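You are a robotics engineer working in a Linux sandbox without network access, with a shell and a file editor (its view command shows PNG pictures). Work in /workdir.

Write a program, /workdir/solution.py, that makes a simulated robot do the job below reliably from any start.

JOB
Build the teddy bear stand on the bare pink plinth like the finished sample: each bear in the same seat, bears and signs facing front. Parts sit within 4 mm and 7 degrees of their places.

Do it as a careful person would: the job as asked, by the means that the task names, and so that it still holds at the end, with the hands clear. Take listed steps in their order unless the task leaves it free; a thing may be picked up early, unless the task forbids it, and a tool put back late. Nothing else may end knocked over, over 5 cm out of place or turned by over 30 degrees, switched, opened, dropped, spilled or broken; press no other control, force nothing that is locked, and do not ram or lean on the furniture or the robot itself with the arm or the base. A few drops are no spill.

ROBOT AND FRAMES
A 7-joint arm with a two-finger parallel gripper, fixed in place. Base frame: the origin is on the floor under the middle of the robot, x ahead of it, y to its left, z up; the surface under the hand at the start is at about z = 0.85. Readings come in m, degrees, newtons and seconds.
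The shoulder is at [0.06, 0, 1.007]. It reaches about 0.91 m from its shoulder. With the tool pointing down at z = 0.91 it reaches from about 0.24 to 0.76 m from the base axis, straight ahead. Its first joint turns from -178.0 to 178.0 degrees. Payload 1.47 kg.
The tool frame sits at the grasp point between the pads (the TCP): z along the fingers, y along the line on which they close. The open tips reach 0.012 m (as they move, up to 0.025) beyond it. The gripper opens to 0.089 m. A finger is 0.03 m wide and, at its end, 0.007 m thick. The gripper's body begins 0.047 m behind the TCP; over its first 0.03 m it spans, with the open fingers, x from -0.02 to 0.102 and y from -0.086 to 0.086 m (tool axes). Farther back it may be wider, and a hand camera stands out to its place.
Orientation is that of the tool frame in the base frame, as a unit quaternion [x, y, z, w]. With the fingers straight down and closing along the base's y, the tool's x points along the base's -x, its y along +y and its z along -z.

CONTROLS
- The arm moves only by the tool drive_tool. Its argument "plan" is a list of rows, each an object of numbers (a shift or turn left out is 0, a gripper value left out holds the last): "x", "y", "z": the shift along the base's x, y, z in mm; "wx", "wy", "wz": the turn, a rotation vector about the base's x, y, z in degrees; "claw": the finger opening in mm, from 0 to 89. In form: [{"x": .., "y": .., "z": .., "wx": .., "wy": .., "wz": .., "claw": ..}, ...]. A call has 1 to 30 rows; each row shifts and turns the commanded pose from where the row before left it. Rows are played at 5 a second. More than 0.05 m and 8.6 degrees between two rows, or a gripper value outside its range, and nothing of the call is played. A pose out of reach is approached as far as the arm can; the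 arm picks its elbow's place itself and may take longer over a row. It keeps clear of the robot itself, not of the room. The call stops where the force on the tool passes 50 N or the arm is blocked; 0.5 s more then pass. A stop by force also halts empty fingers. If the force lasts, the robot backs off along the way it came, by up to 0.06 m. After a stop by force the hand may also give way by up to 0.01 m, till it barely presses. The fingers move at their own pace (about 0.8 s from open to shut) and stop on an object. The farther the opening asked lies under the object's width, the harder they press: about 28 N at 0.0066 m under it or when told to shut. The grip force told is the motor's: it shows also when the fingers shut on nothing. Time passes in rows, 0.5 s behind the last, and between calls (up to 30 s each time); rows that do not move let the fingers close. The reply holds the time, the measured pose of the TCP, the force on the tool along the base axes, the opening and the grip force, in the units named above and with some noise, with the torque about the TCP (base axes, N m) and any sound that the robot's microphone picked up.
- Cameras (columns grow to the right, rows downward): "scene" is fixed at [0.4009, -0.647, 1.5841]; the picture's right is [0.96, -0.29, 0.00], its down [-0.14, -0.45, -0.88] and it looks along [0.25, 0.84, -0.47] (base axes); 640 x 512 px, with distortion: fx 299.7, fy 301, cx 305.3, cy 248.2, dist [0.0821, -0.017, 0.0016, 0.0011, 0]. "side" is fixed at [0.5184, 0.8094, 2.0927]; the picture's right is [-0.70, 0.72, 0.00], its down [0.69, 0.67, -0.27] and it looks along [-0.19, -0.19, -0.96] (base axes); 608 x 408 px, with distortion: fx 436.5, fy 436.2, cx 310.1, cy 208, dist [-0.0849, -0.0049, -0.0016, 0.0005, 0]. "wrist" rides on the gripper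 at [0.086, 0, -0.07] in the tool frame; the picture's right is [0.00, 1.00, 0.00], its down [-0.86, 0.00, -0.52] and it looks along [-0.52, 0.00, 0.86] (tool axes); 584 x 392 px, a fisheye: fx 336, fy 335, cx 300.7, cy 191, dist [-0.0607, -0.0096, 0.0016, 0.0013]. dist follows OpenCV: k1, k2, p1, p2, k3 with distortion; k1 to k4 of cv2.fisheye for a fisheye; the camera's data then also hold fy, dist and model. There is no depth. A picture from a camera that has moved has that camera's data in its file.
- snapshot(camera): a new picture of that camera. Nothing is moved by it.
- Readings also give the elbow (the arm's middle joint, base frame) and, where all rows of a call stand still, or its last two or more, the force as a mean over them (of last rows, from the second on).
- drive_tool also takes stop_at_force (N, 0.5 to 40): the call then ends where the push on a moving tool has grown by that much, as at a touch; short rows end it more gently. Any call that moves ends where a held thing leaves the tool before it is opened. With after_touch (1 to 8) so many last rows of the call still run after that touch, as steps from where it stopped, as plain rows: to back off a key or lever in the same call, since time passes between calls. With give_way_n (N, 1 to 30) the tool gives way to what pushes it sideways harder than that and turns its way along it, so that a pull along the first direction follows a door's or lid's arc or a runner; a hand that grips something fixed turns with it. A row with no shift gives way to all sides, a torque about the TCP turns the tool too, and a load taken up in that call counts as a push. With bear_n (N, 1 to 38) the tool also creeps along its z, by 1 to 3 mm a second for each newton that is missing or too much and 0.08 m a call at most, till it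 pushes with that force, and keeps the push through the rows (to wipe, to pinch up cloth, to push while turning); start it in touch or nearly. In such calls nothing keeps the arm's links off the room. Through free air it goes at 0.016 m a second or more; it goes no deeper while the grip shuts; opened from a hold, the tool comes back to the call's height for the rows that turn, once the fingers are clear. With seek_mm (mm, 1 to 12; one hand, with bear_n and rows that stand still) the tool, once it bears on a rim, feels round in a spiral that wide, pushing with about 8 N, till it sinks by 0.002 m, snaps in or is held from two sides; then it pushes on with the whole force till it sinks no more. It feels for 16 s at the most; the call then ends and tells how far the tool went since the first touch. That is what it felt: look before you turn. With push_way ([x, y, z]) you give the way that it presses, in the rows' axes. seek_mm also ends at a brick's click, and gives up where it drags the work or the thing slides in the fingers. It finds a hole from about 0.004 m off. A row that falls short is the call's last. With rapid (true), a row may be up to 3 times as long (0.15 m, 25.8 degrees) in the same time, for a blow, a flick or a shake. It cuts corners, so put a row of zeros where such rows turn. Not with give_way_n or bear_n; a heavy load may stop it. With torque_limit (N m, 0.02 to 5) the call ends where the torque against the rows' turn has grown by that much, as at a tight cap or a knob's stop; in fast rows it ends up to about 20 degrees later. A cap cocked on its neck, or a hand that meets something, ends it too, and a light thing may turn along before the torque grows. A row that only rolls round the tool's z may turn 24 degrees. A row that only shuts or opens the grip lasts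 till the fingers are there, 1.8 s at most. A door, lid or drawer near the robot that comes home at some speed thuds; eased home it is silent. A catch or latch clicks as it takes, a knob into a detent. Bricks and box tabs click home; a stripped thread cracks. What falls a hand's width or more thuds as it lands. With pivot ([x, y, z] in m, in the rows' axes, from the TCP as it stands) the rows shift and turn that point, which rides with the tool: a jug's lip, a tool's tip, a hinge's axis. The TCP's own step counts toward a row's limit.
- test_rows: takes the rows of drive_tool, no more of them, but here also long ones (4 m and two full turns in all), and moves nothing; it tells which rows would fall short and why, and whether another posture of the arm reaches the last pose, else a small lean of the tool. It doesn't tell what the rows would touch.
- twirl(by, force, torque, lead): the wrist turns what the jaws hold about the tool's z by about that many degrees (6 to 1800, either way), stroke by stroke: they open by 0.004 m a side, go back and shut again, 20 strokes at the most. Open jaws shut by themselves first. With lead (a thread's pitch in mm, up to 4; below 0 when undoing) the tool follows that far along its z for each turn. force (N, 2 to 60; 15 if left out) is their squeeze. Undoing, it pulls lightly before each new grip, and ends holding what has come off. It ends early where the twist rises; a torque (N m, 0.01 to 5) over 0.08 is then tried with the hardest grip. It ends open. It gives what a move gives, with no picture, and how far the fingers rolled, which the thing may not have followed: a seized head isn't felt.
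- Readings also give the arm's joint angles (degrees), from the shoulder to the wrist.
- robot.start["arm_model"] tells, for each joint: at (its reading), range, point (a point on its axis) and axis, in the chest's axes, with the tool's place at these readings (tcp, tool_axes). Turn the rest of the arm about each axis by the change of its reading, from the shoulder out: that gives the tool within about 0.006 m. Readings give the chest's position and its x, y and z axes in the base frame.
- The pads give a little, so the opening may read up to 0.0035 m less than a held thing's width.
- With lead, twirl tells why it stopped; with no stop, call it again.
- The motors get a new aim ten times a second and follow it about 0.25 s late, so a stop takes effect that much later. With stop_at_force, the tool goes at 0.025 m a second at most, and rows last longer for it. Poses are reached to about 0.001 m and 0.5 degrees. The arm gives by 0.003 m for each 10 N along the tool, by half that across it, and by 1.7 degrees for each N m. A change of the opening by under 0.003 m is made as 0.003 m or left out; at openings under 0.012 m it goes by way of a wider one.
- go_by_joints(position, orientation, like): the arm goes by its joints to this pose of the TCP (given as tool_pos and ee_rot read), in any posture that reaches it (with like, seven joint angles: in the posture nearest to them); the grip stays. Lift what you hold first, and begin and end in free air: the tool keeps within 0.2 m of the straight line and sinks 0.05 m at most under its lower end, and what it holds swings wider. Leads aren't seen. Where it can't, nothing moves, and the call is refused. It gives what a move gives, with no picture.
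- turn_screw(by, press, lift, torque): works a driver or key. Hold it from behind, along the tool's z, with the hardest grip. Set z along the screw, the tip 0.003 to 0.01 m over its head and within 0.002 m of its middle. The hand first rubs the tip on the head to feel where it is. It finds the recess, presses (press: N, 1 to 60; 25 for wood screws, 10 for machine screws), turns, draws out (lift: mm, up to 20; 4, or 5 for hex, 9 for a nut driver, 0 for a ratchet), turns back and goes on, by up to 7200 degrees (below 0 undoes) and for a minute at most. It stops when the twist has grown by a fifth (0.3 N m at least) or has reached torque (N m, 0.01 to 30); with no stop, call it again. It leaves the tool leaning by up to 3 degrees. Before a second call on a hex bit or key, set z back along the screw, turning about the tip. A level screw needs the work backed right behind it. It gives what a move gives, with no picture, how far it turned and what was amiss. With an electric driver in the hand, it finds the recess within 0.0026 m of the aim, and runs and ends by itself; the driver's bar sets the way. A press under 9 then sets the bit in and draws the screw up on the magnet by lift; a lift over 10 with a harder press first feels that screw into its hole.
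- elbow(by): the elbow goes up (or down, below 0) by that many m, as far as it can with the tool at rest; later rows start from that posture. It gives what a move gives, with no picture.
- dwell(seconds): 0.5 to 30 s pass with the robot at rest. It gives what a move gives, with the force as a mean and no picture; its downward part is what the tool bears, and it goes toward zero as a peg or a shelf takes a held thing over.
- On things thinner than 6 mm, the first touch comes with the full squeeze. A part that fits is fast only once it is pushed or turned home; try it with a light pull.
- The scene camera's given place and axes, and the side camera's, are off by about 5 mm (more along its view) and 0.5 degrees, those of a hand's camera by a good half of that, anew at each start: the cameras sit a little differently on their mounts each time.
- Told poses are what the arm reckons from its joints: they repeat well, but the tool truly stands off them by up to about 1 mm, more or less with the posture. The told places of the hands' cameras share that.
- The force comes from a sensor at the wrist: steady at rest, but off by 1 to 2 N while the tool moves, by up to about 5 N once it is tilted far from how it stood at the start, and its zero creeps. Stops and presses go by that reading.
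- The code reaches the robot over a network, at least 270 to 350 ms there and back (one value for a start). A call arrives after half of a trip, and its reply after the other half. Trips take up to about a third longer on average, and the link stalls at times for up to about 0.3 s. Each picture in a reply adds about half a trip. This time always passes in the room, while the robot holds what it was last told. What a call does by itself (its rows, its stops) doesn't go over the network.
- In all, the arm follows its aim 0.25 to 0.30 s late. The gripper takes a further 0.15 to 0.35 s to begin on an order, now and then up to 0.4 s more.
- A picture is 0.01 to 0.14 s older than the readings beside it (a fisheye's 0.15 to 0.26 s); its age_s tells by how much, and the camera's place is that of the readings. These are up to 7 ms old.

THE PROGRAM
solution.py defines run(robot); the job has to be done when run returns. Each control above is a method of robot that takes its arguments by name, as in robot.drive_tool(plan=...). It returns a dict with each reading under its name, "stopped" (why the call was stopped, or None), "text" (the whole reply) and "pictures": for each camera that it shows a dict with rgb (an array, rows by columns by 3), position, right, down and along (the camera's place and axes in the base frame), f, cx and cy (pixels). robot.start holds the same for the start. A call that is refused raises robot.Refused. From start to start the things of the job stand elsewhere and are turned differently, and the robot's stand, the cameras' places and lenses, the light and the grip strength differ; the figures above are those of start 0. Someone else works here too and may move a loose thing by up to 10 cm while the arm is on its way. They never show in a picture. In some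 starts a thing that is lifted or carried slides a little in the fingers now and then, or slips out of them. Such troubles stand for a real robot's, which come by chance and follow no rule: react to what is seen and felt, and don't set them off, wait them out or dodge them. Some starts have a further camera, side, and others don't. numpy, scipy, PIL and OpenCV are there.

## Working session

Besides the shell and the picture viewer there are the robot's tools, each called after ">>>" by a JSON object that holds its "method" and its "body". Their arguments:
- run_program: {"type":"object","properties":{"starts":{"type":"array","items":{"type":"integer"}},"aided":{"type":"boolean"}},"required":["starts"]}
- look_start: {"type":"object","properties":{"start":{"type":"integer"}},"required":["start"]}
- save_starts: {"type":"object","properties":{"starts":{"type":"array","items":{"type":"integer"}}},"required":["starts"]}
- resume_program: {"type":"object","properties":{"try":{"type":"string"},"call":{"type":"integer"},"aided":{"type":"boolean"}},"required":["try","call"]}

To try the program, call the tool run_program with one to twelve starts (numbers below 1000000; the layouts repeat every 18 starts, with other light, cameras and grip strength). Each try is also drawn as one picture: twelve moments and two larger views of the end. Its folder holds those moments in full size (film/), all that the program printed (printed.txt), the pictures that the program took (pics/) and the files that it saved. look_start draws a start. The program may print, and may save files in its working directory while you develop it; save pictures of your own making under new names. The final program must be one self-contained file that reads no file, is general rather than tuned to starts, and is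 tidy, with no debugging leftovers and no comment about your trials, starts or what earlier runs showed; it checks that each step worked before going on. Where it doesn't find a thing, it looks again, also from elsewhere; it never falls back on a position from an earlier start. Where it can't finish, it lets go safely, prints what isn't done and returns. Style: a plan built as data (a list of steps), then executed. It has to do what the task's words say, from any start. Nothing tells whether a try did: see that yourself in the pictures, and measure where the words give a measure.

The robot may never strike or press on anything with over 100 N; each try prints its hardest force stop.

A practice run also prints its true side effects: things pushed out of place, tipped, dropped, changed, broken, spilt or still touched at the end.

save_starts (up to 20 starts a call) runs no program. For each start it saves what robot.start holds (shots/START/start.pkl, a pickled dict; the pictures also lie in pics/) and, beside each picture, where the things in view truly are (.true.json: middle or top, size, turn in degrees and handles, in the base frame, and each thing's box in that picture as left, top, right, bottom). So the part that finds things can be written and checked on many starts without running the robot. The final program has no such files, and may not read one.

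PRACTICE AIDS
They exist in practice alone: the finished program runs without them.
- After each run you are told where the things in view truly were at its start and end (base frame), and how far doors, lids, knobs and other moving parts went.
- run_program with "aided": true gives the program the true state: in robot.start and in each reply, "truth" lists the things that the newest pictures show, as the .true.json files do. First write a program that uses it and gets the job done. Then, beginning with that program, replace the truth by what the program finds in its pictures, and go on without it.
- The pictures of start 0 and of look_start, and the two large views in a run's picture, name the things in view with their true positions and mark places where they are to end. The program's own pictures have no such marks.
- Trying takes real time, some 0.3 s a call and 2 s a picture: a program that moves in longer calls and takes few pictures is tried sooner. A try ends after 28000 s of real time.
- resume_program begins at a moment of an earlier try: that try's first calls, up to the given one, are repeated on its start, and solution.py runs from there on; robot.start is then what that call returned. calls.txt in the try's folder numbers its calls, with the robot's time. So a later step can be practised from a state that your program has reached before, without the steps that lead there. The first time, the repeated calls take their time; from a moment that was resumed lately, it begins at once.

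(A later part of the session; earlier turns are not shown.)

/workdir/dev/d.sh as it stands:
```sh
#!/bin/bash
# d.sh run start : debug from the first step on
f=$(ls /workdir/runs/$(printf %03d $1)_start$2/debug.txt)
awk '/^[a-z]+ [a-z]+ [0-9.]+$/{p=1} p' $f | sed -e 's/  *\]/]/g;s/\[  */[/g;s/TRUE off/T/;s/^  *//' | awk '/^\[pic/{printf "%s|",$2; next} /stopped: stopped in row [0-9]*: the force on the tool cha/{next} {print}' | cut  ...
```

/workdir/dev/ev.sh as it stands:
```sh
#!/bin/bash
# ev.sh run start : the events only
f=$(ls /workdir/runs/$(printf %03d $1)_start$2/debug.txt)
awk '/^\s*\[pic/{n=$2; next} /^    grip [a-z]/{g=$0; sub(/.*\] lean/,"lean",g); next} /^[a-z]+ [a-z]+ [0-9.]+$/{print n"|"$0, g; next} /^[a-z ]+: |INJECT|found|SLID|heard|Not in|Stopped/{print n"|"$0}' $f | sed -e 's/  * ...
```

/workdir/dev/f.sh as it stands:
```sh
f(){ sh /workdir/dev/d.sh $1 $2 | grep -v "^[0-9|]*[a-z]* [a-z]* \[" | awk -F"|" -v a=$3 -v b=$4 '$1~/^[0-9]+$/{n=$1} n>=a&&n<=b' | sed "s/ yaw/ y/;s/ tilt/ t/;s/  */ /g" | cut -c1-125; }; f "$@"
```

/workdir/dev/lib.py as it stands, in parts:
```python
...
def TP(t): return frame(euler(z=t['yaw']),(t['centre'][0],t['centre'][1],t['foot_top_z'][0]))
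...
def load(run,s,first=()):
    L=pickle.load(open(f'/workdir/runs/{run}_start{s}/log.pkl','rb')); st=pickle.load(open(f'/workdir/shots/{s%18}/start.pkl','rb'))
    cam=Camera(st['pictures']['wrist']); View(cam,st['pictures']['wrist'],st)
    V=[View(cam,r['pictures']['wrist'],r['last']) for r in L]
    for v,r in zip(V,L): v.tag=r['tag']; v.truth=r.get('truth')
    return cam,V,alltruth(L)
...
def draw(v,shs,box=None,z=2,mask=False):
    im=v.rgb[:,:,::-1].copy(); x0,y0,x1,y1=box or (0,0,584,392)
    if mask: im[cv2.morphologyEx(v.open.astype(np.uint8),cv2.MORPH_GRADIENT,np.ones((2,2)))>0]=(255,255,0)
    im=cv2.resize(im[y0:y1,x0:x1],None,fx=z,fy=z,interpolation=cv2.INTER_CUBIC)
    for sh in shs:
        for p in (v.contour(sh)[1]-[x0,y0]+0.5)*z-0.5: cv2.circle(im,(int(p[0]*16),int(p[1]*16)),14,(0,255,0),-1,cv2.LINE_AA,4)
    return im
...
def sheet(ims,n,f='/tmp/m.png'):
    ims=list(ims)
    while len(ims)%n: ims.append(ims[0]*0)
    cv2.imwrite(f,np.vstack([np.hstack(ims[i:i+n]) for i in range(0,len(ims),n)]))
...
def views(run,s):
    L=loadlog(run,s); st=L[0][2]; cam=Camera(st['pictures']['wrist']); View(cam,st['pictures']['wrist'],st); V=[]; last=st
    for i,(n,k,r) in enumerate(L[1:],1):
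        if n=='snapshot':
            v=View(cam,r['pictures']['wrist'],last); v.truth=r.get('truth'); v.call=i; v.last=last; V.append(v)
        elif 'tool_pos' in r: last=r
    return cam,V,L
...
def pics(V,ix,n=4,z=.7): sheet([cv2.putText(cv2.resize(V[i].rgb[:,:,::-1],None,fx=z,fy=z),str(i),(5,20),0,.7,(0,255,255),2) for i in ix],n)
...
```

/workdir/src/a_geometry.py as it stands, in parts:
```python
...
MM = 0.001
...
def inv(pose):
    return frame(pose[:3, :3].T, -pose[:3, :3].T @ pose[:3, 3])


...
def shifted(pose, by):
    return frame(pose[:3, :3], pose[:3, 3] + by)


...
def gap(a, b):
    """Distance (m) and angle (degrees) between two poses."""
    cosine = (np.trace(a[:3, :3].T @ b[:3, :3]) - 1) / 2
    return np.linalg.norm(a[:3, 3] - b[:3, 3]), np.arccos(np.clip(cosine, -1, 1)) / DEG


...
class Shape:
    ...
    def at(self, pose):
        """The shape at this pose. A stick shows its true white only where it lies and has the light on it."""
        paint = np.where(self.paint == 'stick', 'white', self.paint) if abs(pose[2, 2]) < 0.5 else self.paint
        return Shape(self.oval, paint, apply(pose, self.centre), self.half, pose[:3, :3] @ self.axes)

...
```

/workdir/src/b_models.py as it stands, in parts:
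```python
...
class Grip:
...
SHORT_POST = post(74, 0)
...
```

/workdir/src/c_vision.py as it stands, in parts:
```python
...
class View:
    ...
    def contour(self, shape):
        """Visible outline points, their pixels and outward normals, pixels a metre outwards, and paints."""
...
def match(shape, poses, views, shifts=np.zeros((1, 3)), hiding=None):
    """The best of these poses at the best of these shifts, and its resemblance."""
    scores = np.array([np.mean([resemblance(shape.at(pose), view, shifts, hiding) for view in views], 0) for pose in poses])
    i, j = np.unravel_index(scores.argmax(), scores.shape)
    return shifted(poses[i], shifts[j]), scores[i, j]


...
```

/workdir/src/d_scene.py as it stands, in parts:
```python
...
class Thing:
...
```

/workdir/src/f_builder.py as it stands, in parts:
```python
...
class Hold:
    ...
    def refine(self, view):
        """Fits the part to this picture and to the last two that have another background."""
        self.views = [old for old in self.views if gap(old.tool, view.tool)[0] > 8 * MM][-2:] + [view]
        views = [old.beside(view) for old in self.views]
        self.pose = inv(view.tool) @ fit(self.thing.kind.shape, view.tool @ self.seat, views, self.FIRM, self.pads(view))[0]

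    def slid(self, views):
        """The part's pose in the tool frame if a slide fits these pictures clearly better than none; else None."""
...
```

```bash
cd /workdir; python dev/score.py 32 0 | cut -c1-150; for s in 2 10; do echo == $s; bash dev/ev.sh 32 $s | cut -c1-110; done
```

```text
032_start1 | worst 1.4mm 1deg | seated 14 plinth min 0.67 clock 819.9
032_start2 | worst 91.4mm 27deg short post(85, 3.5) 2.4mm 4deg long step(0, 3.5) 66.9mm 27deg pocket bear(-38, 3.5) 90.3mm 0deg pocket bear(38, 3.5) 9
032_start3 | worst 79.3mm 1deg pocket bear(80, -60) 79.3mm 0deg | seated 12 plinth min 0.66 clock 1441.3
032_start5 | worst 91.3mm 1deg pocket bear(0, 65.5) 91.3mm 0deg | seated 39 plinth min 0.64 clock 1141.5
032_start8 | worst 1.7mm 180deg long step(0, 3.5) 0.8mm 180deg | seated 13 plinth min 0.61 clock 1338.8
032_start9 | worst 1.7mm 1deg | seated 15 plinth min 0.6 clock 892.7
032_start10 | worst 286.9mm 1deg long step(0, 3.5) 286.9mm 1deg pocket bear(-38, 3.5) 91.8mm 0deg pocket bear(38, 3.5) 91.8mm 0deg | seated 17 plinth 
032_start15 | worst 1.6mm 2deg | seated 15 plinth min 0.69 clock 973.3
== 2
22|left post 138.3 lean [16, 16] w 0.02 roll [-17, -32] [0.487 0.251 0.858] True
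29|sale sign 177.3 lean [8, 8] w 0.004 roll [43, 81] [0.55 0.065 0.859] True
36|heart sign 218.9 lean [0, 0] w 0.004 roll [50, 60] [0.556 0.264 0.858] True
43|yellow bear 256.5 lean [8, 8] w 0.0423 roll [21, -26] [0.422 0.168 0.876] True
50|red bear 297.0 lean [8, 8] w 0.0423 roll [39, -36] [0.424 0.248 0.877] True
57|purple bear 341.4 lean [8, 8] w 0.0372 roll [-93, 75] [0.42 0.088 0.877] True
64|tall post 385.2 lean [8, 8] w 0.02 roll [42, 70] [0.547 0.165 0.859] True
72|right post 429.7 lean [48, 48] w 0.02 roll [15, 79] [0.483 0.081 0.859] True
79|long step 472.6 lean [24, 24] w 0.058 roll [38, 70] [0.486 0.166 0.922] True
82|INJECT drop long step 15 20
82|long step: the held thing left the tool
85| found long step 0.76 0.94 T [-0.8 0.6 -0.5] yaw -0.2 tilt 24
85|long step 536.2 lean [16, -8] w 0.058 roll [63, 67] [0.67 0.26 0.85] True
91|long step 584.8 lean [8, 8] w 0.058 roll [69, 70] [0.486 0.166 0.922] True
93|long step: stopped in row 12: the force on the tool changed by as much as was asked
96|long step 629.8 lean [-16, -16] w 0.058 roll [-113, -110] [0.486 0.166 0.922] True
103|long step: the long step is not seen where it was put
205|square step 1287.9 lean [8, 8] w 0.058 roll [-9, 70] [0.547 0.164 0.977] True
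212|brown bear 1329.6 lean [8, 8] w 0.0423 roll [46, -20] [0.548 0.164 0.989] True
219|final look 1371.1 lean [8, 8] w 0.0423 roll [46, -20] [0.548 0.164 0.989] True
318|final look 1904.3 lean [8, 8] w 0.0423 roll [46, -20] [0.548 0.164 0.989] True
321|Not in place: right post, long step, pink bear, white bear.
== 10
22|left post 131.7 lean [8, 8] w 0.02 roll [-4, -23] [0.238 0.428 0.857] True
29|sale sign 167.4 lean [8, 8] w 0.004 roll [33, 91] [0.416 0.345 0.858] True
36|right post 204.7 lean [40, 40] w 0.02 roll [10, -92] [0.358 0.308 0.858] True
39|INJECT drop right post 27 36
39| [call 127 ['heard: thud']]
39|right post: the held thing left the tool
41| found right post 0.3 0.8 T [-0.8 -2.2 -4.7] yaw 24.7 tilt 90
50| found sale sign 0.28 0.61 T [-0.3 -1.7 -0.4] yaw 0.1 tilt 0
50|right post 309.5 lean [0, -6] w 0.0711 roll [144, 122] [0.409 0.487 0.86] False
53|right post: the fingers did not close on the right post as they should
56| found right post 0.31 0.8 T [-0.5 -0.9 0.5] yaw 16.3 tilt 90
56|right post 374.6 lean [0, -1] w 0.0204 roll [-36, -55] [0.449 0.5 0.86] False
62|right post 413.8 lean [8, 8] w 0.0198 roll [-56, -56] [0.449 0.5 0.86] False
68|right post 453.6 lean [8, 8] w 0.0198 roll [124, 94] [0.443 0.481 0.86] False
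74|right post 499.9 lean [-32, 55] w 0.0201 roll [93, -25] [0.41 0.5 0.85] True
79| held2 0.20 0.69 | 0.32 1.00 SLID [-1.5 0.1 7.7] [0.4 17.4 -0.4] T [7.3 2.7 -21.2] yaw 0.1 tilt 0
81|right post 544.3 lean [40, 40] w 0.02 roll [-26, -92] [0.358 0.308 0.858] True
84|right post: the right post has moved
87| found right post 0.57 0.73 T [0.2 0.1 -0.9] yaw -13.3 tilt 90
87|heart sign 579.2 lean [0, 0] w 0.004 roll [40, 69] [0.275 0.487 0.857] True
94|yellow bear 612.9 lean [0, 0] w 0.0423 roll [-3, -14] [0.254 0.323 0.876] True
101|red bear 652.5 lean [8, 8] w 0.0423 roll [38, -25] [0.196 0.38 0.876] True
108|purple bear 697.2 lean [0, 0] w 0.0423 roll [-14, -2] [0.31 0.267 0.877] True
115|tall post 737.5 lean [8, 8] w 0.02 roll [34, 79] [0.341 0.412 0.858] True
122|square step 777.1 lean [8, 8] w 0.058 roll [22, 79] [0.341 0.412 0.976] True
125|square step: the square step has moved
128| found square step 0.77 0.99 T [-0.8 -0.5 -1.] yaw -0.1 tilt 0
128|square step 814.3 lean [8, 8] w 0.058 roll [17, 79] [0.341 0.412 0.976] True
132| held2 0.50 0.15 | 0.69 0.88 SLID [-1.3 -0.5 6.] [-0.4 0.4 -0.2] T [1. -1.7 -21.4] yaw 0.4 tilt 1
136|brown bear 861.8 lean [8, 8] w 0.0423 roll [53, -11] [0.341 0.413 0.988] True
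143|brown bear 899.3 lean [8, 8] w 0.0423 roll [-11, -11] [0.342 0.412 0.988] True
150|right post 928.8 lean [-4, -8] w 0.0198 roll [-23, -39] [0.437 0.089 0.86] False
156|right post 971.1 lean [-32, 58] w 0.0198 roll [-38, -65] [0.52 0.02 0.85] True
162|right post 1007.5 lean [48, 48] w 0.02 roll [119, 90] [0.358 0.308 0.858] True
169|final look 1050.4 lean [48, 48] w 0.02 roll [119, 90] [0.358 0.308 0.858] True
175|final look 1116.4 lean [48, 48] w 0.02 roll [119, 90] [0.358 0.308 0.858] True
181|final look 1179.1 lean [48, 48] w 0.02 roll [119, 90] [0.358 0.308 0.858] True
187|final look 1241.6 lean [48, 48] w 0.02 roll [119, 90] [0.358 0.308 0.858] True
193|Not in place: long step, pink bear, white bear.
```

```bash
cd /workdir; bash dev/f.sh 32 2 85 110 | cut -c1-135; cat > /tmp/a.py <<'E'
exec(open('/workdir/dev/lib.py').read())
cam,V,L=views(32,2)
pics(V,[91,92,93,96,97,98,99,100,101,102,103,105],4,.75)
E
python /tmp/a.py
```

```text
86|check long step 0.82 0.97 moved 0.3 mm 0.1 deg T [-0.8 0.3 -0.5] y -0.2 t 24
87|check long step 0.67 0.93 moved 0.5 mm 0.0 deg T [-0.9 -0.2 -0.3] y -0.3 t 24
88|check long step 0.55 0.86 moved 0.9 mm 0.0 deg T [-0.5 -0.9 -0.2] y -0.2 t 24
grip 0.0581 0.058 27.6 [-0.1, -0.2, 0.5]
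89|held1 0.54 0.96 | 0.54 0.98 [0.3 0.3 -0.1] [-0. 0.2 0.3] T [-0.5 -0.7 0.9] y -0.2 t 0
90|held1 0.53 0.96 | 0.54 0.98 [0.4 0.4 -0.2] [-0. 0.2 0.3] T [-0.5 0.1 0.3] y -0.2 t 0
seated 0.8 [0.2, -0.3, 0.2]
91|check long step 0.42 1.0 moved 0.6 mm 0.4 deg T [-0.3 -0.5 0.1] y 0.4 t 0
no grip long step 0.006 False 28
grip long step 3.4 [0.0076 0.0037] lean [8, 8] w 0.058 roll [69, 70] [0.486 0.166 0.922] True
long step 584.8
92|check long step 0.67 0.99 moved 1.1 mm 0.1 deg T [-0.8 0.5 0.1] y 0.3 t 0
93|check long step 0.5 1.0 moved 0.8 mm 0.0 deg T [-0.5 -0.3 0.2] y 0.4 t 0
long step: stopped in row 12: the force on the tool changed by as much as was asked; the commanded pose now lies on the row's
94|95|96|check long step 0.27 0.46 moved 25.4 mm 0.1 deg T [-0.6 76.4 0.] y 0.3 t 0
check tall post 0.49 0.79 moved 0.8 mm 2.4 deg T [-1. -0.3 1.1] y 3.1 t 0
check heart sign 0.39 0.61 moved 0.8 mm 0.6 deg T [-0.2 -0.5 1.] y 0.5 t 0
no grip long step 0.006 False 36
grip long step 3.38 [0.012 0.0038] lean [-16, -16] w 0.058 roll [-113, -110] [0.486 0.166 0.922] True
long step 629.8
97|check long step 0.24 0.45 moved 0.5 mm 0.0 deg T [-0.1 76.5 0.] y 0.3 t 0
98|check long step 0.33 0.47 moved 0.9 mm 0.0 deg T [-0.5 77.3 0.2] y 0.2 t 0
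99|check long step 0.27 0.46 moved 0.4 mm 0.0 deg T [-0.8 77.2 0.5] y 0.3 t 0
grip 0.0581 0.058 27.6 [-0.3, 0.0, 0.4]
100|held1 0.30 0.40 | 0.30 0.39 [-0.2 0.4 -0.2] [-0.1 0.1 -0.] T [1.4 76.8 0.4] y -0.3 t 0
101|held1 0.27 0.41 | 0.26 0.41 [-0.2 0.4 -0.3] [-0.1 -0. -0.1] T [1.8 76.8 0.5] y 0.2 t 0
102|held1 0.25 0.39 | 0.24 0.40 [-0.1 0.4 -0.4] [-0.1 -0. -0.1] T [2.2 76.7 0.4] y 0.2 t 0
seated -5.7 [-0.7, -0.2, 4.1]
103|check long step -0.06 0.06 moved 3.6 mm 0.1 deg T [-0.4 63.6 -2.3] y 0.3 t 28
long step: the long step is not seen where it was put
104|105|106|plinth 0.65 [-0.2 0.1 -0.4] 0.17
check long step 0.11 0.11 moved 2.6 mm 0.9 deg T [-0.2 69.6 -2.3] y 1.2 t 28
check tall post 0.5 0.9 moved 0.8 mm 1.0 deg T [-0.5 0.3 1.1] y 2.0 t 0
check sale sign 0.28 0.6 moved 0.5 mm 0.3 deg T [-0.4 -0.6 -0.] y 0.4 t 0
check heart sign 0.37 0.51 moved 0.7 mm 0.0 deg T [-0.8 -0.4 0.9] y 0.4 t 0
check red bear 0.43 0.47 moved 0.7 mm 0.5 deg T [0.2 -0.1 -0.2] y 0.7 t 0
check yellow bear 0.45 0.51 moved 0.7 mm 1.4 deg T [0.4 -0.3 -0.3] y -0.2 t 0
check purple bear 0.49 0.61 moved 0.5 mm 0.4 deg T [0.3 -0.1 -0.3] y 0.4 t 0
check long step 0.11 0.11 moved 2.6 mm 0.9 deg T [-0.2 69.6 -2.3] y 1.2 t 28
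grip square step 1.32 [0.012 0.012] lean [8, 8] w 0.058 roll [-9, 70] [0.547 0.164 0.977] True
square step 1287.9
```

View /tmp/m.png

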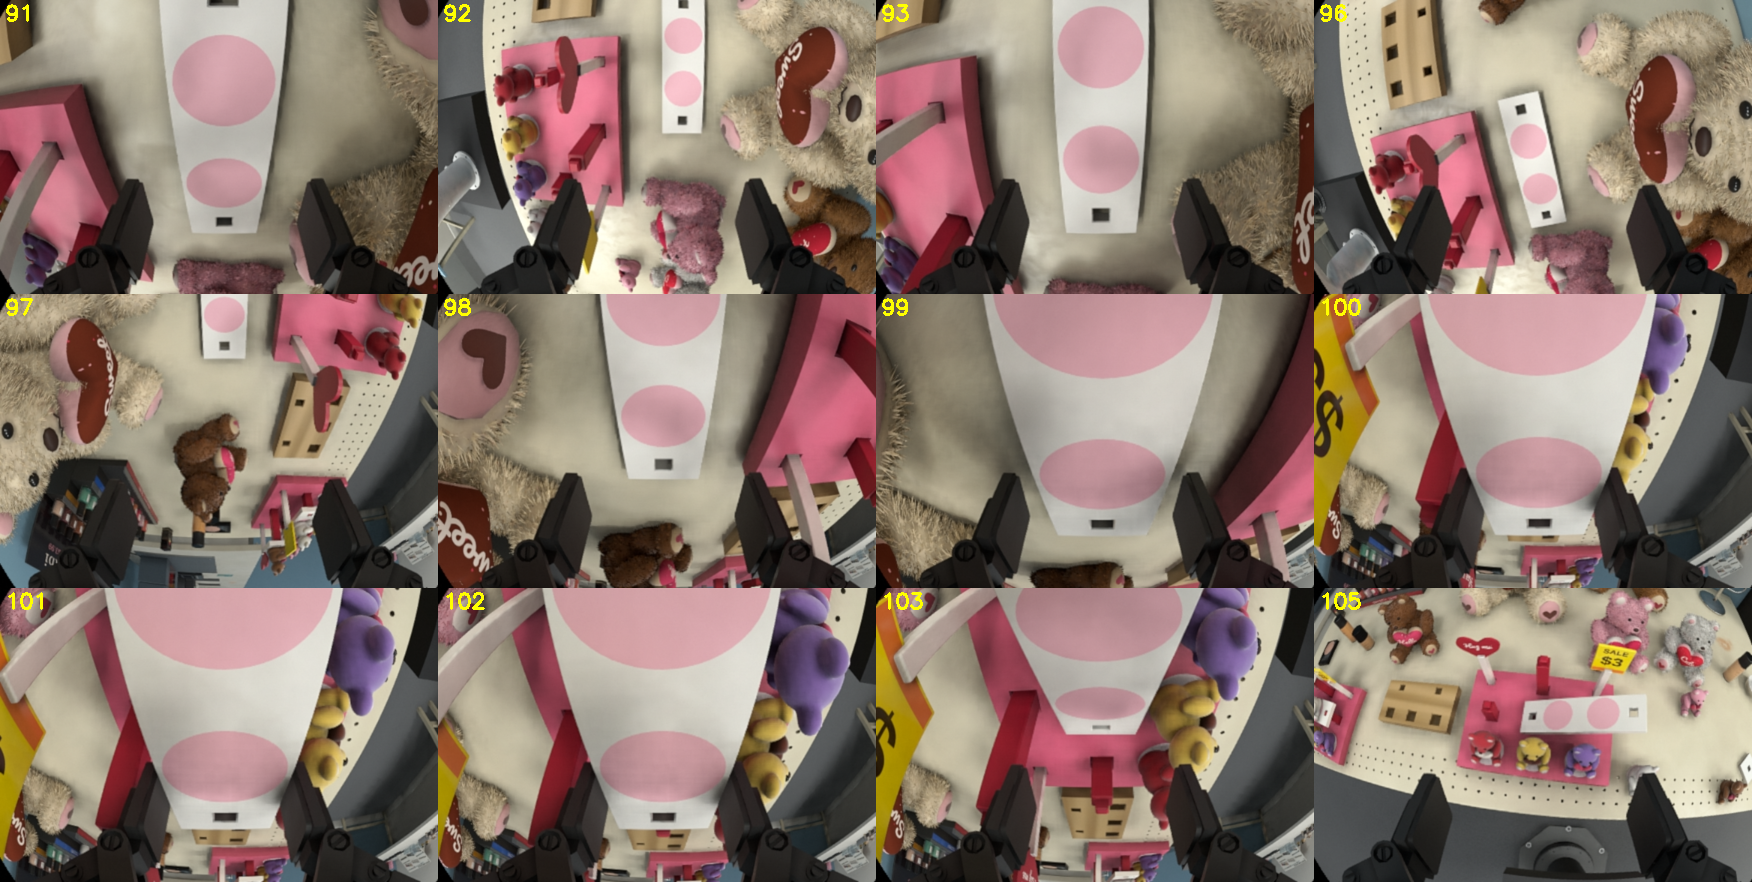

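```bash
cd /workdir; cat > dev/stats.py <<'E'
import glob,re,sys,collections,numpy as np
D=collections.defaultdict(list)
for f in sorted(glob.glob('/workdir/runs/0*/debug.txt')):
    if int(f.split('/')[-2][:3])<int(sys.argv[1]): continue
    n=0
    for l in open(f):
        m=re.match(r'.*\[pic (\d+)',l)
        if m: n=m[1]
        m=re.match(r'\s+(check|found) (\w+) (\w+) (\S+) (\S+) .*TRUE off \[(.*)\] yaw (\S+) tilt (\S+)',l)
        if m:
            e=np.linalg.norm([float(x) for x in m[6].split()]); k=m[2]+' '+m[3] if m[3] in('step','sign') or m[2] in('white','tall') else m[3]
            good=e<4 and (abs(float(m[7]))<6 or float(m[8])>30)
            D[k,good].append((float(m[4]),float(m[5]),round(e),f.split('/')[-2].replace('_start','/'),n,m[1]))
for (k,g),v in sorted(D.items()):
    a=np.array([x[:2] for x in v])
    if g: print(k,'GOOD',len(v),'colour',np.percentile(a[:,0],[0,1,5,50]).round(2),'outline',np.percentile(a[:,1],[0,1,5,50]).round(2))
    else: print(k,'bad',len(v),[x for x in sorted(v,key=lambda x:-x[1]-x[0]/2)[:7] if x[1]>.3])
E
python dev/stats.py 26 | sed "s/'//g"
```

```text
bear bad 46 [(0.54, 0.58, 434, 028/13, 278, found), (0.43, 0.56, 7, 028/14, 98, found), (0.52, 0.51, 13, 028/14, 107, check), (0.65, 0.44, 4, 028/6, 121, check), (0.41, 0.51, 14, 028/14, 108, check), (0.45, 0.45, 10, 028/14, 113, check), (0.42, 0.46, 419, 028/13, 1014, found)]
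bear GOOD 1234 colour [0.16 0.27 0.36 0.57] outline [0.31 0.41 0.47 0.69]
heart sign bad 18 [(0.43, 0.8, 4, 028/10, 281, check), (0.65, 0.64, 382, 028/10, 76, found), (0.38, 0.51, 6, 028/6, 51, check), (0.3, 0.54, 5, 030/29, 96, check), (0.42, 0.44, 140, 028/6, 97, found), (0.32, 0.45, 606, 028/6, 254, found), (0.29, 0.41, 607, 028/6, 479, found)]
heart sign GOOD 236 colour [0.15 0.2  0.26 0.4 ] outline [0.37 0.37 0.45 0.67]
long step bad 37 [(0.3, 0.78, 77, 028/10, 122, check), (0.34, 0.68, 76, 028/10, 108, check), (0.4, 0.54, 76, 028/10, 114, check), (0.19, 0.62, 76, 028/10, 135, check), (0.32, 0.53, 77, 028/10, 143, check), (0.34, 0.52, 77, 028/10, 148, check), (0.36, 0.51, 77, 028/10, 149, check)]
long step GOOD 163 colour [0.28 0.35 0.44 0.65] outline [0.71 0.8  0.86 0.98]
post bad 28 [(0.7, 0.76, 218, 027/7, 33, check), (0.39, 0.87, 202, 028/10, 465, found), (0.45, 0.78, 4, 032/10, 51, check), (0.73, 0.62, 222, 027/7, 34, check), (0.3, 0.8, 5, 032/10, 41, found), (0.24, 0.78, 380, 028/10, 364, found), (0.44, 0.51, 38, 032/10, 82, check)]
post GOOD 400 colour [-0.08  0.17  0.26  0.53] outline [0.11 0.51 0.63 0.82]
sale sign bad 26 [(0.36, 0.76, 19, 028/13, 280, check), (0.31, 0.6, 18, 028/13, 279, check), (0.35, 0.48, 20, 028/13, 261, found), (0.27, 0.47, 137, 028/13, 601, found), (0.38, 0.4, 274, 028/10, 335, found), (0.27, 0.44, 294, 028/13, 636, found), (0.26, 0.44, 127, 028/13, 364, found)]
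sale sign GOOD 242 colour [0.07 0.1  0.2  0.4 ] outline [0.45 0.47 0.52 0.73]
square step bad 12 []
square step GOOD 163 colour [0.19 0.29 0.43 0.72] outline [0.78 0.8  0.83 0.97]
tall post bad 14 [(0.6, 0.96, 5, 030/34, 252, check), (0.57, 0.73, 1, 028/10, 117, check), (0.56, 0.72, 2, 028/10, 105, check), (0.58, 0.7, 1, 028/10, 132, check), (0.56, 0.68, 1, 028/10, 121, check), (0.3, 0.73, 5, 028/10, 384, check), (0.51, 0.59, 3, 028/10, 126, check)]
tall post GOOD 213 colour [0.11 0.12 0.21 0.5 ] outline [0.52 0.53 0.61 0.8 ]
white bear bad 13 [(0.56, 0.53, 234, 030/33, 177, found), (0.43, 0.43, 1, 028/6, 174, check), (0.38, 0.34, 18, 032/8, 169, check)]
white bear GOOD 224 colour [0.07 0.16 0.18 0.38] outline [0.38 0.41 0.45 0.56]
```

```bash
cd /workdir; bash dev/f.sh 32 10 39 88 | grep -v "^no grip\|check [a-z]* sign\|check left" | cut -c1-125 | head -75
```

```text
39|check right post 0.67 0.73 moved 1.6 mm 0.1 deg T [0.6 -2.3 0.1] y -0.3 t 0
grip 0.02 0.02 27.6 [0.0, 0.3, -0.3]
INJECT drop right post 27 36
[call 127 ['heard: thud']]
right post: the held thing left the tool
40|refused [0.238 0.197 1.279] [48. -75. 0. 142. 0. 54. -0.] [54.8, 18.2, -3.0, 33.0, -11.7, 125.3, 67.0]
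refused [0.238 0.197 1.279] [48. -75. 0. 142. 0. 54. -0.] [48.2, -11.2, -1.1, 93.5, -0.1, 97.6, 0.1]
found right post 0.3 0.8 T [-0.8 -2.2 -4.7] y 24.7 t 90
found sale sign 0.28 0.61 T [-0.3 -1.7 -0.4] y 0.1 t 0
grip right post 2.7 [0.0066 0.012] lean [0, -6] w 0.0711 roll [144, 122] [0.409 0.487 0.86] False
right post 309.5
51|check right post 0.45 0.78 moved 3.3 mm 5.1 deg T [0.8 -1. -4.1] y -16.9 t 90
52|check right post 0.46 0.9 moved 6.3 mm 5.7 deg T [0.5 0.6 -1.5] y -11.1 t 90
53|check right post 0.64 0.94 moved 1.3 mm 2.9 deg T [1. 1.2 -1.1] y -7.9 t 90
grip 0.02 0.0711 27.8 [-2.4, 3.9, 6.1]
right post: the fingers did not close on the right post as they should
54|55|56|plinth 0.78 [0.3 -0. 0.] 0.09
check right post 0.01 0.13 moved 6.2 mm 8.1 deg T [-10.9 -10.9 -1.2] y -38.4 t 90
check purple bear 0.42 0.58 moved 1.0 mm 0.5 deg T [-0.5 0.4 -0.6] y 0.2 t 0
check white bear 0.35 0.47 moved 0.3 mm 1.6 deg T [0.5 -0.5 -0.4] y -3.0 t 0
check right post 0.01 0.13 moved 6.2 mm 8.1 deg T [-10.9 -10.9 -1.2] y -38.4 t 90
found right post 0.31 0.8 T [-0.5 -0.9 0.5] y 16.3 t 90
grip right post 2.1 [0.0063 0.012] lean [0, -1] w 0.0204 roll [-36, -55] [0.449 0.5 0.86] False
right post 374.6
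57|check right post 0.19 0.73 moved 1.3 mm 2.5 deg T [0.6 -1.2 0.9] y -3.9 t 90
58|check right post 0.29 0.95 moved 1.1 mm 3.0 deg T [0. -1.1 1.4] y 14.4 t 90
59|check right post 0.42 0.95 moved 1.8 mm 1.4 deg T [-0.8 -1.4 0.] y -21.9 t 90
grip 0.02 0.0204 27.9 [-0.4, -0.5, 1.8]
60|held1 0.24 0.81 | 0.22 0.82 [0.2 0.1 0.2] [0.1 0.1 0.] T [-0.1 -1.5 0.7] y 2.3 t 90
61|held1 0.25 0.79 | 0.24 0.82 [0.1 0.1 0.3] [0.2 0.2 0.] T [-0.6 -1.1 0.1] y -27.7 t 90
seated 0.8 [-0.3, -0.4, 0.5]
62|check right post 0.29 0.82 moved 0.9 mm 0.4 deg T [-0.1 -1.5 0.4] y 23.8 t 90
grip right post 0.1 [0.012 0.012] lean [8, 8] w 0.0198 roll [-56, -56] [0.449 0.5 0.86] False
right post 413.8
63|check right post 0.6 1.0 moved 2.2 mm 1.8 deg T [0.9 -1.4 1.2] y -3.2 t 90
64|check right post 0.61 0.85 moved 2.6 mm 1.4 deg T [-1.6 -1.7 1.] y -6.5 t 90
65|check right post 0.36 0.78 moved 3.0 mm 3.1 deg T [-0.1 -1.4 0.4] y -12.1 t 90
grip 0.02 0.0198 27.7 [0.0, -0.3, 0.0]
66|held1 0.33 0.72 | 0.33 0.72 [-0. 0. 0.1] [0. -0. 0.] T [-0.7 -1. 0.6] y -1.1 t 90
67|held1 0.36 0.75 | 0.36 0.74 [-0.1 0. 0.1] [0. -0.1 -0.] T [-0.7 -0.8 0.1] y -1.4 t 90
seated 1.4 [-0.2, -0.7, 0.8]
68|check right post 0.5 0.81 moved 1.2 mm 0.2 deg T [0.4 -0.9 0.6] y 2.5 t 90
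grip right post 0.47 [0.012 0.012] lean [8, 8] w 0.0198 roll [124, 94] [0.443 0.481 0.86] False
right post 453.6
69|check right post 0.54 1.0 moved 0.6 mm 1.5 deg T [-0.2 -0.7 0.6] y 9.1 t 90
70|check right post 0.53 0.95 moved 3.2 mm 3.7 deg T [1.6 -0.3 0.4] y 9.4 t 90
71|check right post 0.66 0.94 moved 1.3 mm 0.4 deg T [2.7 -0.2 -0.1] y 3.4 t 90
grip 0.02 0.0198 27.6 [0.1, -0.1, 0.2]
72|held1 0.56 0.91 | 0.54 0.91 [-0.4 0.4 -0.] [0.1 0. -0.6] T [3.2 -1.5 -0.] y 42.8 t 94
73|held1 0.51 0.94 | 0.51 0.94 [-0.3 0.4 -0.] [0.1 0. -0.8] T [2.7 -1.5 -0.3] y 38.6 t 93
seated 1.3 [0.2, -0.2, 0.6]
74|check right post 0.74 0.94 moved 2.7 mm 3.0 deg T [1.6 -1.7 -0.8] y -21.1 t 90
grip right post 1.76 [0.012 0.012] lean [-32, 55] w 0.0201 roll [93, -25] [0.41 0.5 0.85] True
right post 499.9
75|route 0.0 1.13 0.01 True True
76|check right post 0.65 0.98 moved 2.5 mm 2.4 deg T [1. -1.2 0.] y 11.6 t 90
77|check right post 0.67 0.85 moved 0.9 mm 1.1 deg T [0.7 -1. 0.5] y 8.3 t 90
grip 0.02 0.0201 27.6 [-0.4, -0.7, 0.4]
78|held1 0.20 0.71 | 0.19 0.69 [-0.3 -0. -0.1] [0. -0.2 -0.1] T [-0.3 -0.9 -0.6] y -0.4 t 0
79|held1 0.21 0.69 | 0.34 0.99 [pic 80 call 270]
held2 0.20 0.69 | 0.32 1.00 SLID [-1.5 0.1 7.7] [0.4 17.4 -0.4] T [7.3 2.7 -21.2] y 0.1 t 0
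seated -3.2 [0.2, -0.5, 0.5]
81|check right post 0.39 0.46 moved 8.0 mm 0.2 deg T [-20.7 -9.9 27.] y 0.2 t 90
grip right post 1.3 [0.012 0.0098] lean [40, 40] w 0.02 roll [-26, -92] [0.358 0.308 0.858] True
right post 544.3
82|check right post 0.44 0.51 moved 4.7 mm 0.8 deg T [-22.5 -14.2 27.] y 1.1 t 90
83|check right post 0.32 0.48 moved 2.0 mm 0.9 deg T [-21.4 -15.9 27.] y 0.1 t 90
84|check right post 0.45 0.28 moved 6.1 mm 0.6 deg T [-17.5 -11.2 27.] y -0.5 t 90
right post: the right post has moved
85|86|87|plinth 0.85 [-0.1 -0.4 -0.1] 0.04
check right post 0.2 0.31 moved 2.2 mm 1.2 deg T [-22.8 -14.2 27.] y 1.3 t 90
check right post 0.2 0.31 moved 2.2 mm 1.2 deg T [-22.8 -14.2 27.] y 1.3 t 90
found right post 0.57 0.73 T [0.2 0.1 -0.9] y -13.3 t 90
grip heart sign 0.4 [0.012 0.012] lean [0, 0] w 0.004 roll [40, 69] [0.275 0.487 0.857] True
heart sign 579.2
```

```bash
cd /workdir; cat > /tmp/a.py <<'E'
exec(open('/workdir/dev/lib.py').read())
cam,V,L=views(32,10); X=pickle.load(open('/workdir/runs/032_start10/states.pkl','rb')); cam.mount=X[0]['mount']
ims=[]
for i in (77,78,79,80,81,82):
    t=[t for t in V[i].truth if t['name']=='short post']; t=min(t,key=lambda t:np.linalg.norm(V[i].tool[:3,3]-t['centre'])); print(t)
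    sh=[SHORT_POST.shape.at(TP(t))] if t['tilt']<5 else []
    ims.append(draw(V[i],sh,(150,100,450,392),2))
sheet(ims,3)
E
python /tmp/a.py
```

```text
{'name': 'short post', 'centre': [0.409, 0.501, 0.86], 'size': [0.02, 0.02, 0.074], 'yaw': 59.0, 'tilt': 90, 'foot_top_z': [0.85, 0.87]}
{'name': 'short post', 'centre': [0.41, 0.499, 0.941], 'size': [0.02, 0.02, 0.074], 'yaw': -59.0, 'tilt': 0, 'foot_top_z': [0.904, 0.978]}
{'name': 'short post', 'centre': [0.409, 0.501, 0.921], 'size': [0.02, 0.02, 0.074], 'yaw': -60.0, 'tilt': 0, 'foot_top_z': [0.884, 0.958]}
{'name': 'short post', 'centre': [0.409, 0.501, 0.941], 'size': [0.02, 0.02, 0.074], 'yaw': -60.0, 'tilt': 0, 'foot_top_z': [0.904, 0.978]}
{'name': 'short post', 'centre': [0.423, 0.508, 0.86], 'size': [0.02, 0.02, 0.074], 'yaw': -60.0, 'tilt': 90, 'foot_top_z': [0.85, 0.87]}
{'name': 'short post', 'centre': [0.238, 0.43, 0.895], 'size': [0.02, 0.02, 0.074], 'yaw': -135.0, 'tilt': 0, 'foot_top_z': [0.858, 0.932]}
```

View /tmp/m.png

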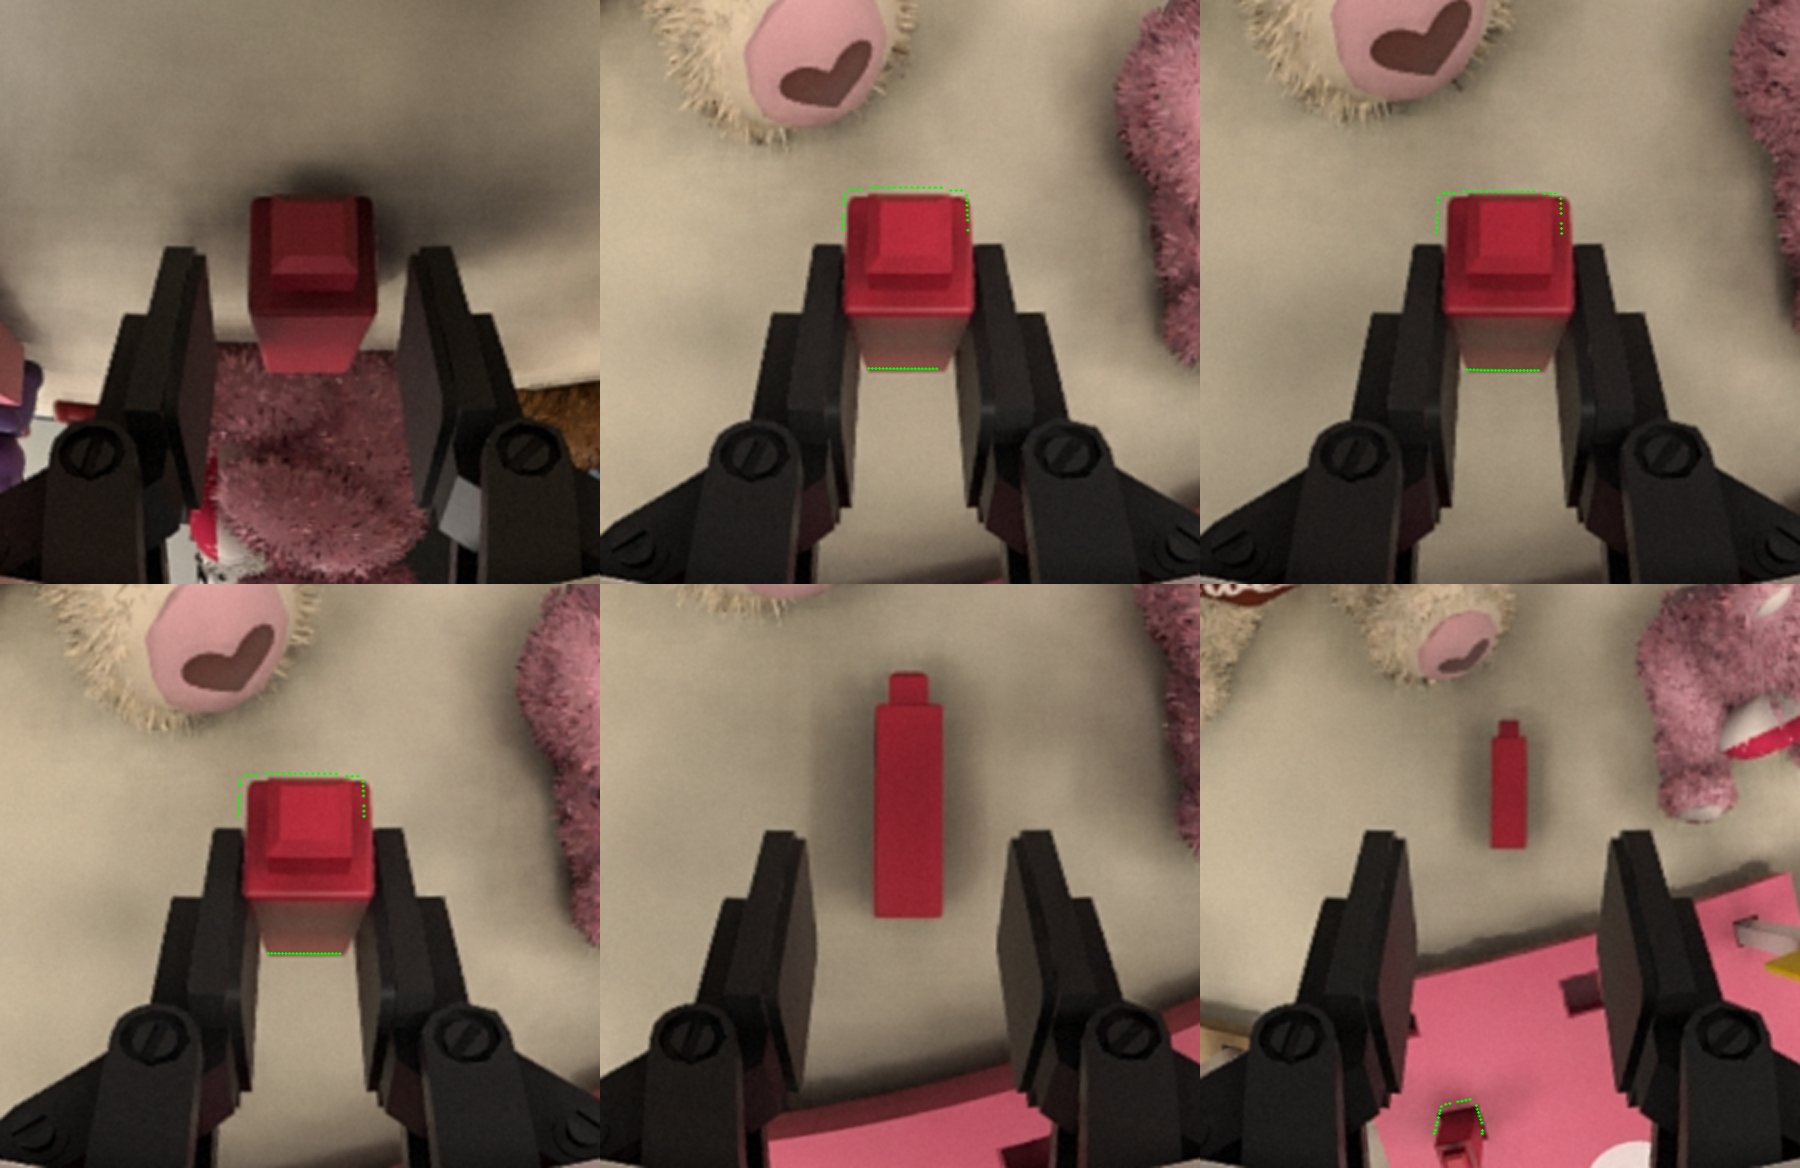

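```bash
cd /workdir; export OMP_NUM_THREADS=1 OPENBLAS_NUM_THREADS=1; cat > /tmp/a.py <<'E'
exec(open('/workdir/dev/lib.py').read())
cam,V,L=views(32,10); X=pickle.load(open('/workdir/runs/032_start10/states.pkl','rb')); cam.mount=X[0]['mount']
t=[t for t in V[78].truth if t['name']=='short post']; t=min(t,key=lambda t:np.linalg.norm(V[78].tool[:3,3]-t['centre']))
k=SHORT_POST; seat=inv(V[78].tool)@shifted(TP(t),np.array([-.3,-.9,-.6])*MM); th=Thing('p',k); h=Hold(th,Grip(inv(seat),.02,0),None,seat,seat)
h.refine(V[78]); print(h.slid([V[78]]) is not None); ims=[]
s=h.slid([V[79],V[80]]); print(s is not None)
for p in (h.pose,s):
    if p is None: continue
    print(len(V[79].contour(k.shape.at(V[79].tool@p))[0]),gap(p,h.pose)); ims.append(draw(V[79],[k.shape.at(V[79].tool@p)],(220,160,380,320),4,True))
sheet(ims,2)
E
python /tmp/a.py
```

```text
    held1 0.21 0.73 | 0.21 0.73 False
    held2 0.21 0.72 | 0.22 0.72 False
51 (np.float64(0.0), np.float64(1.7075472925031877e-06))
```

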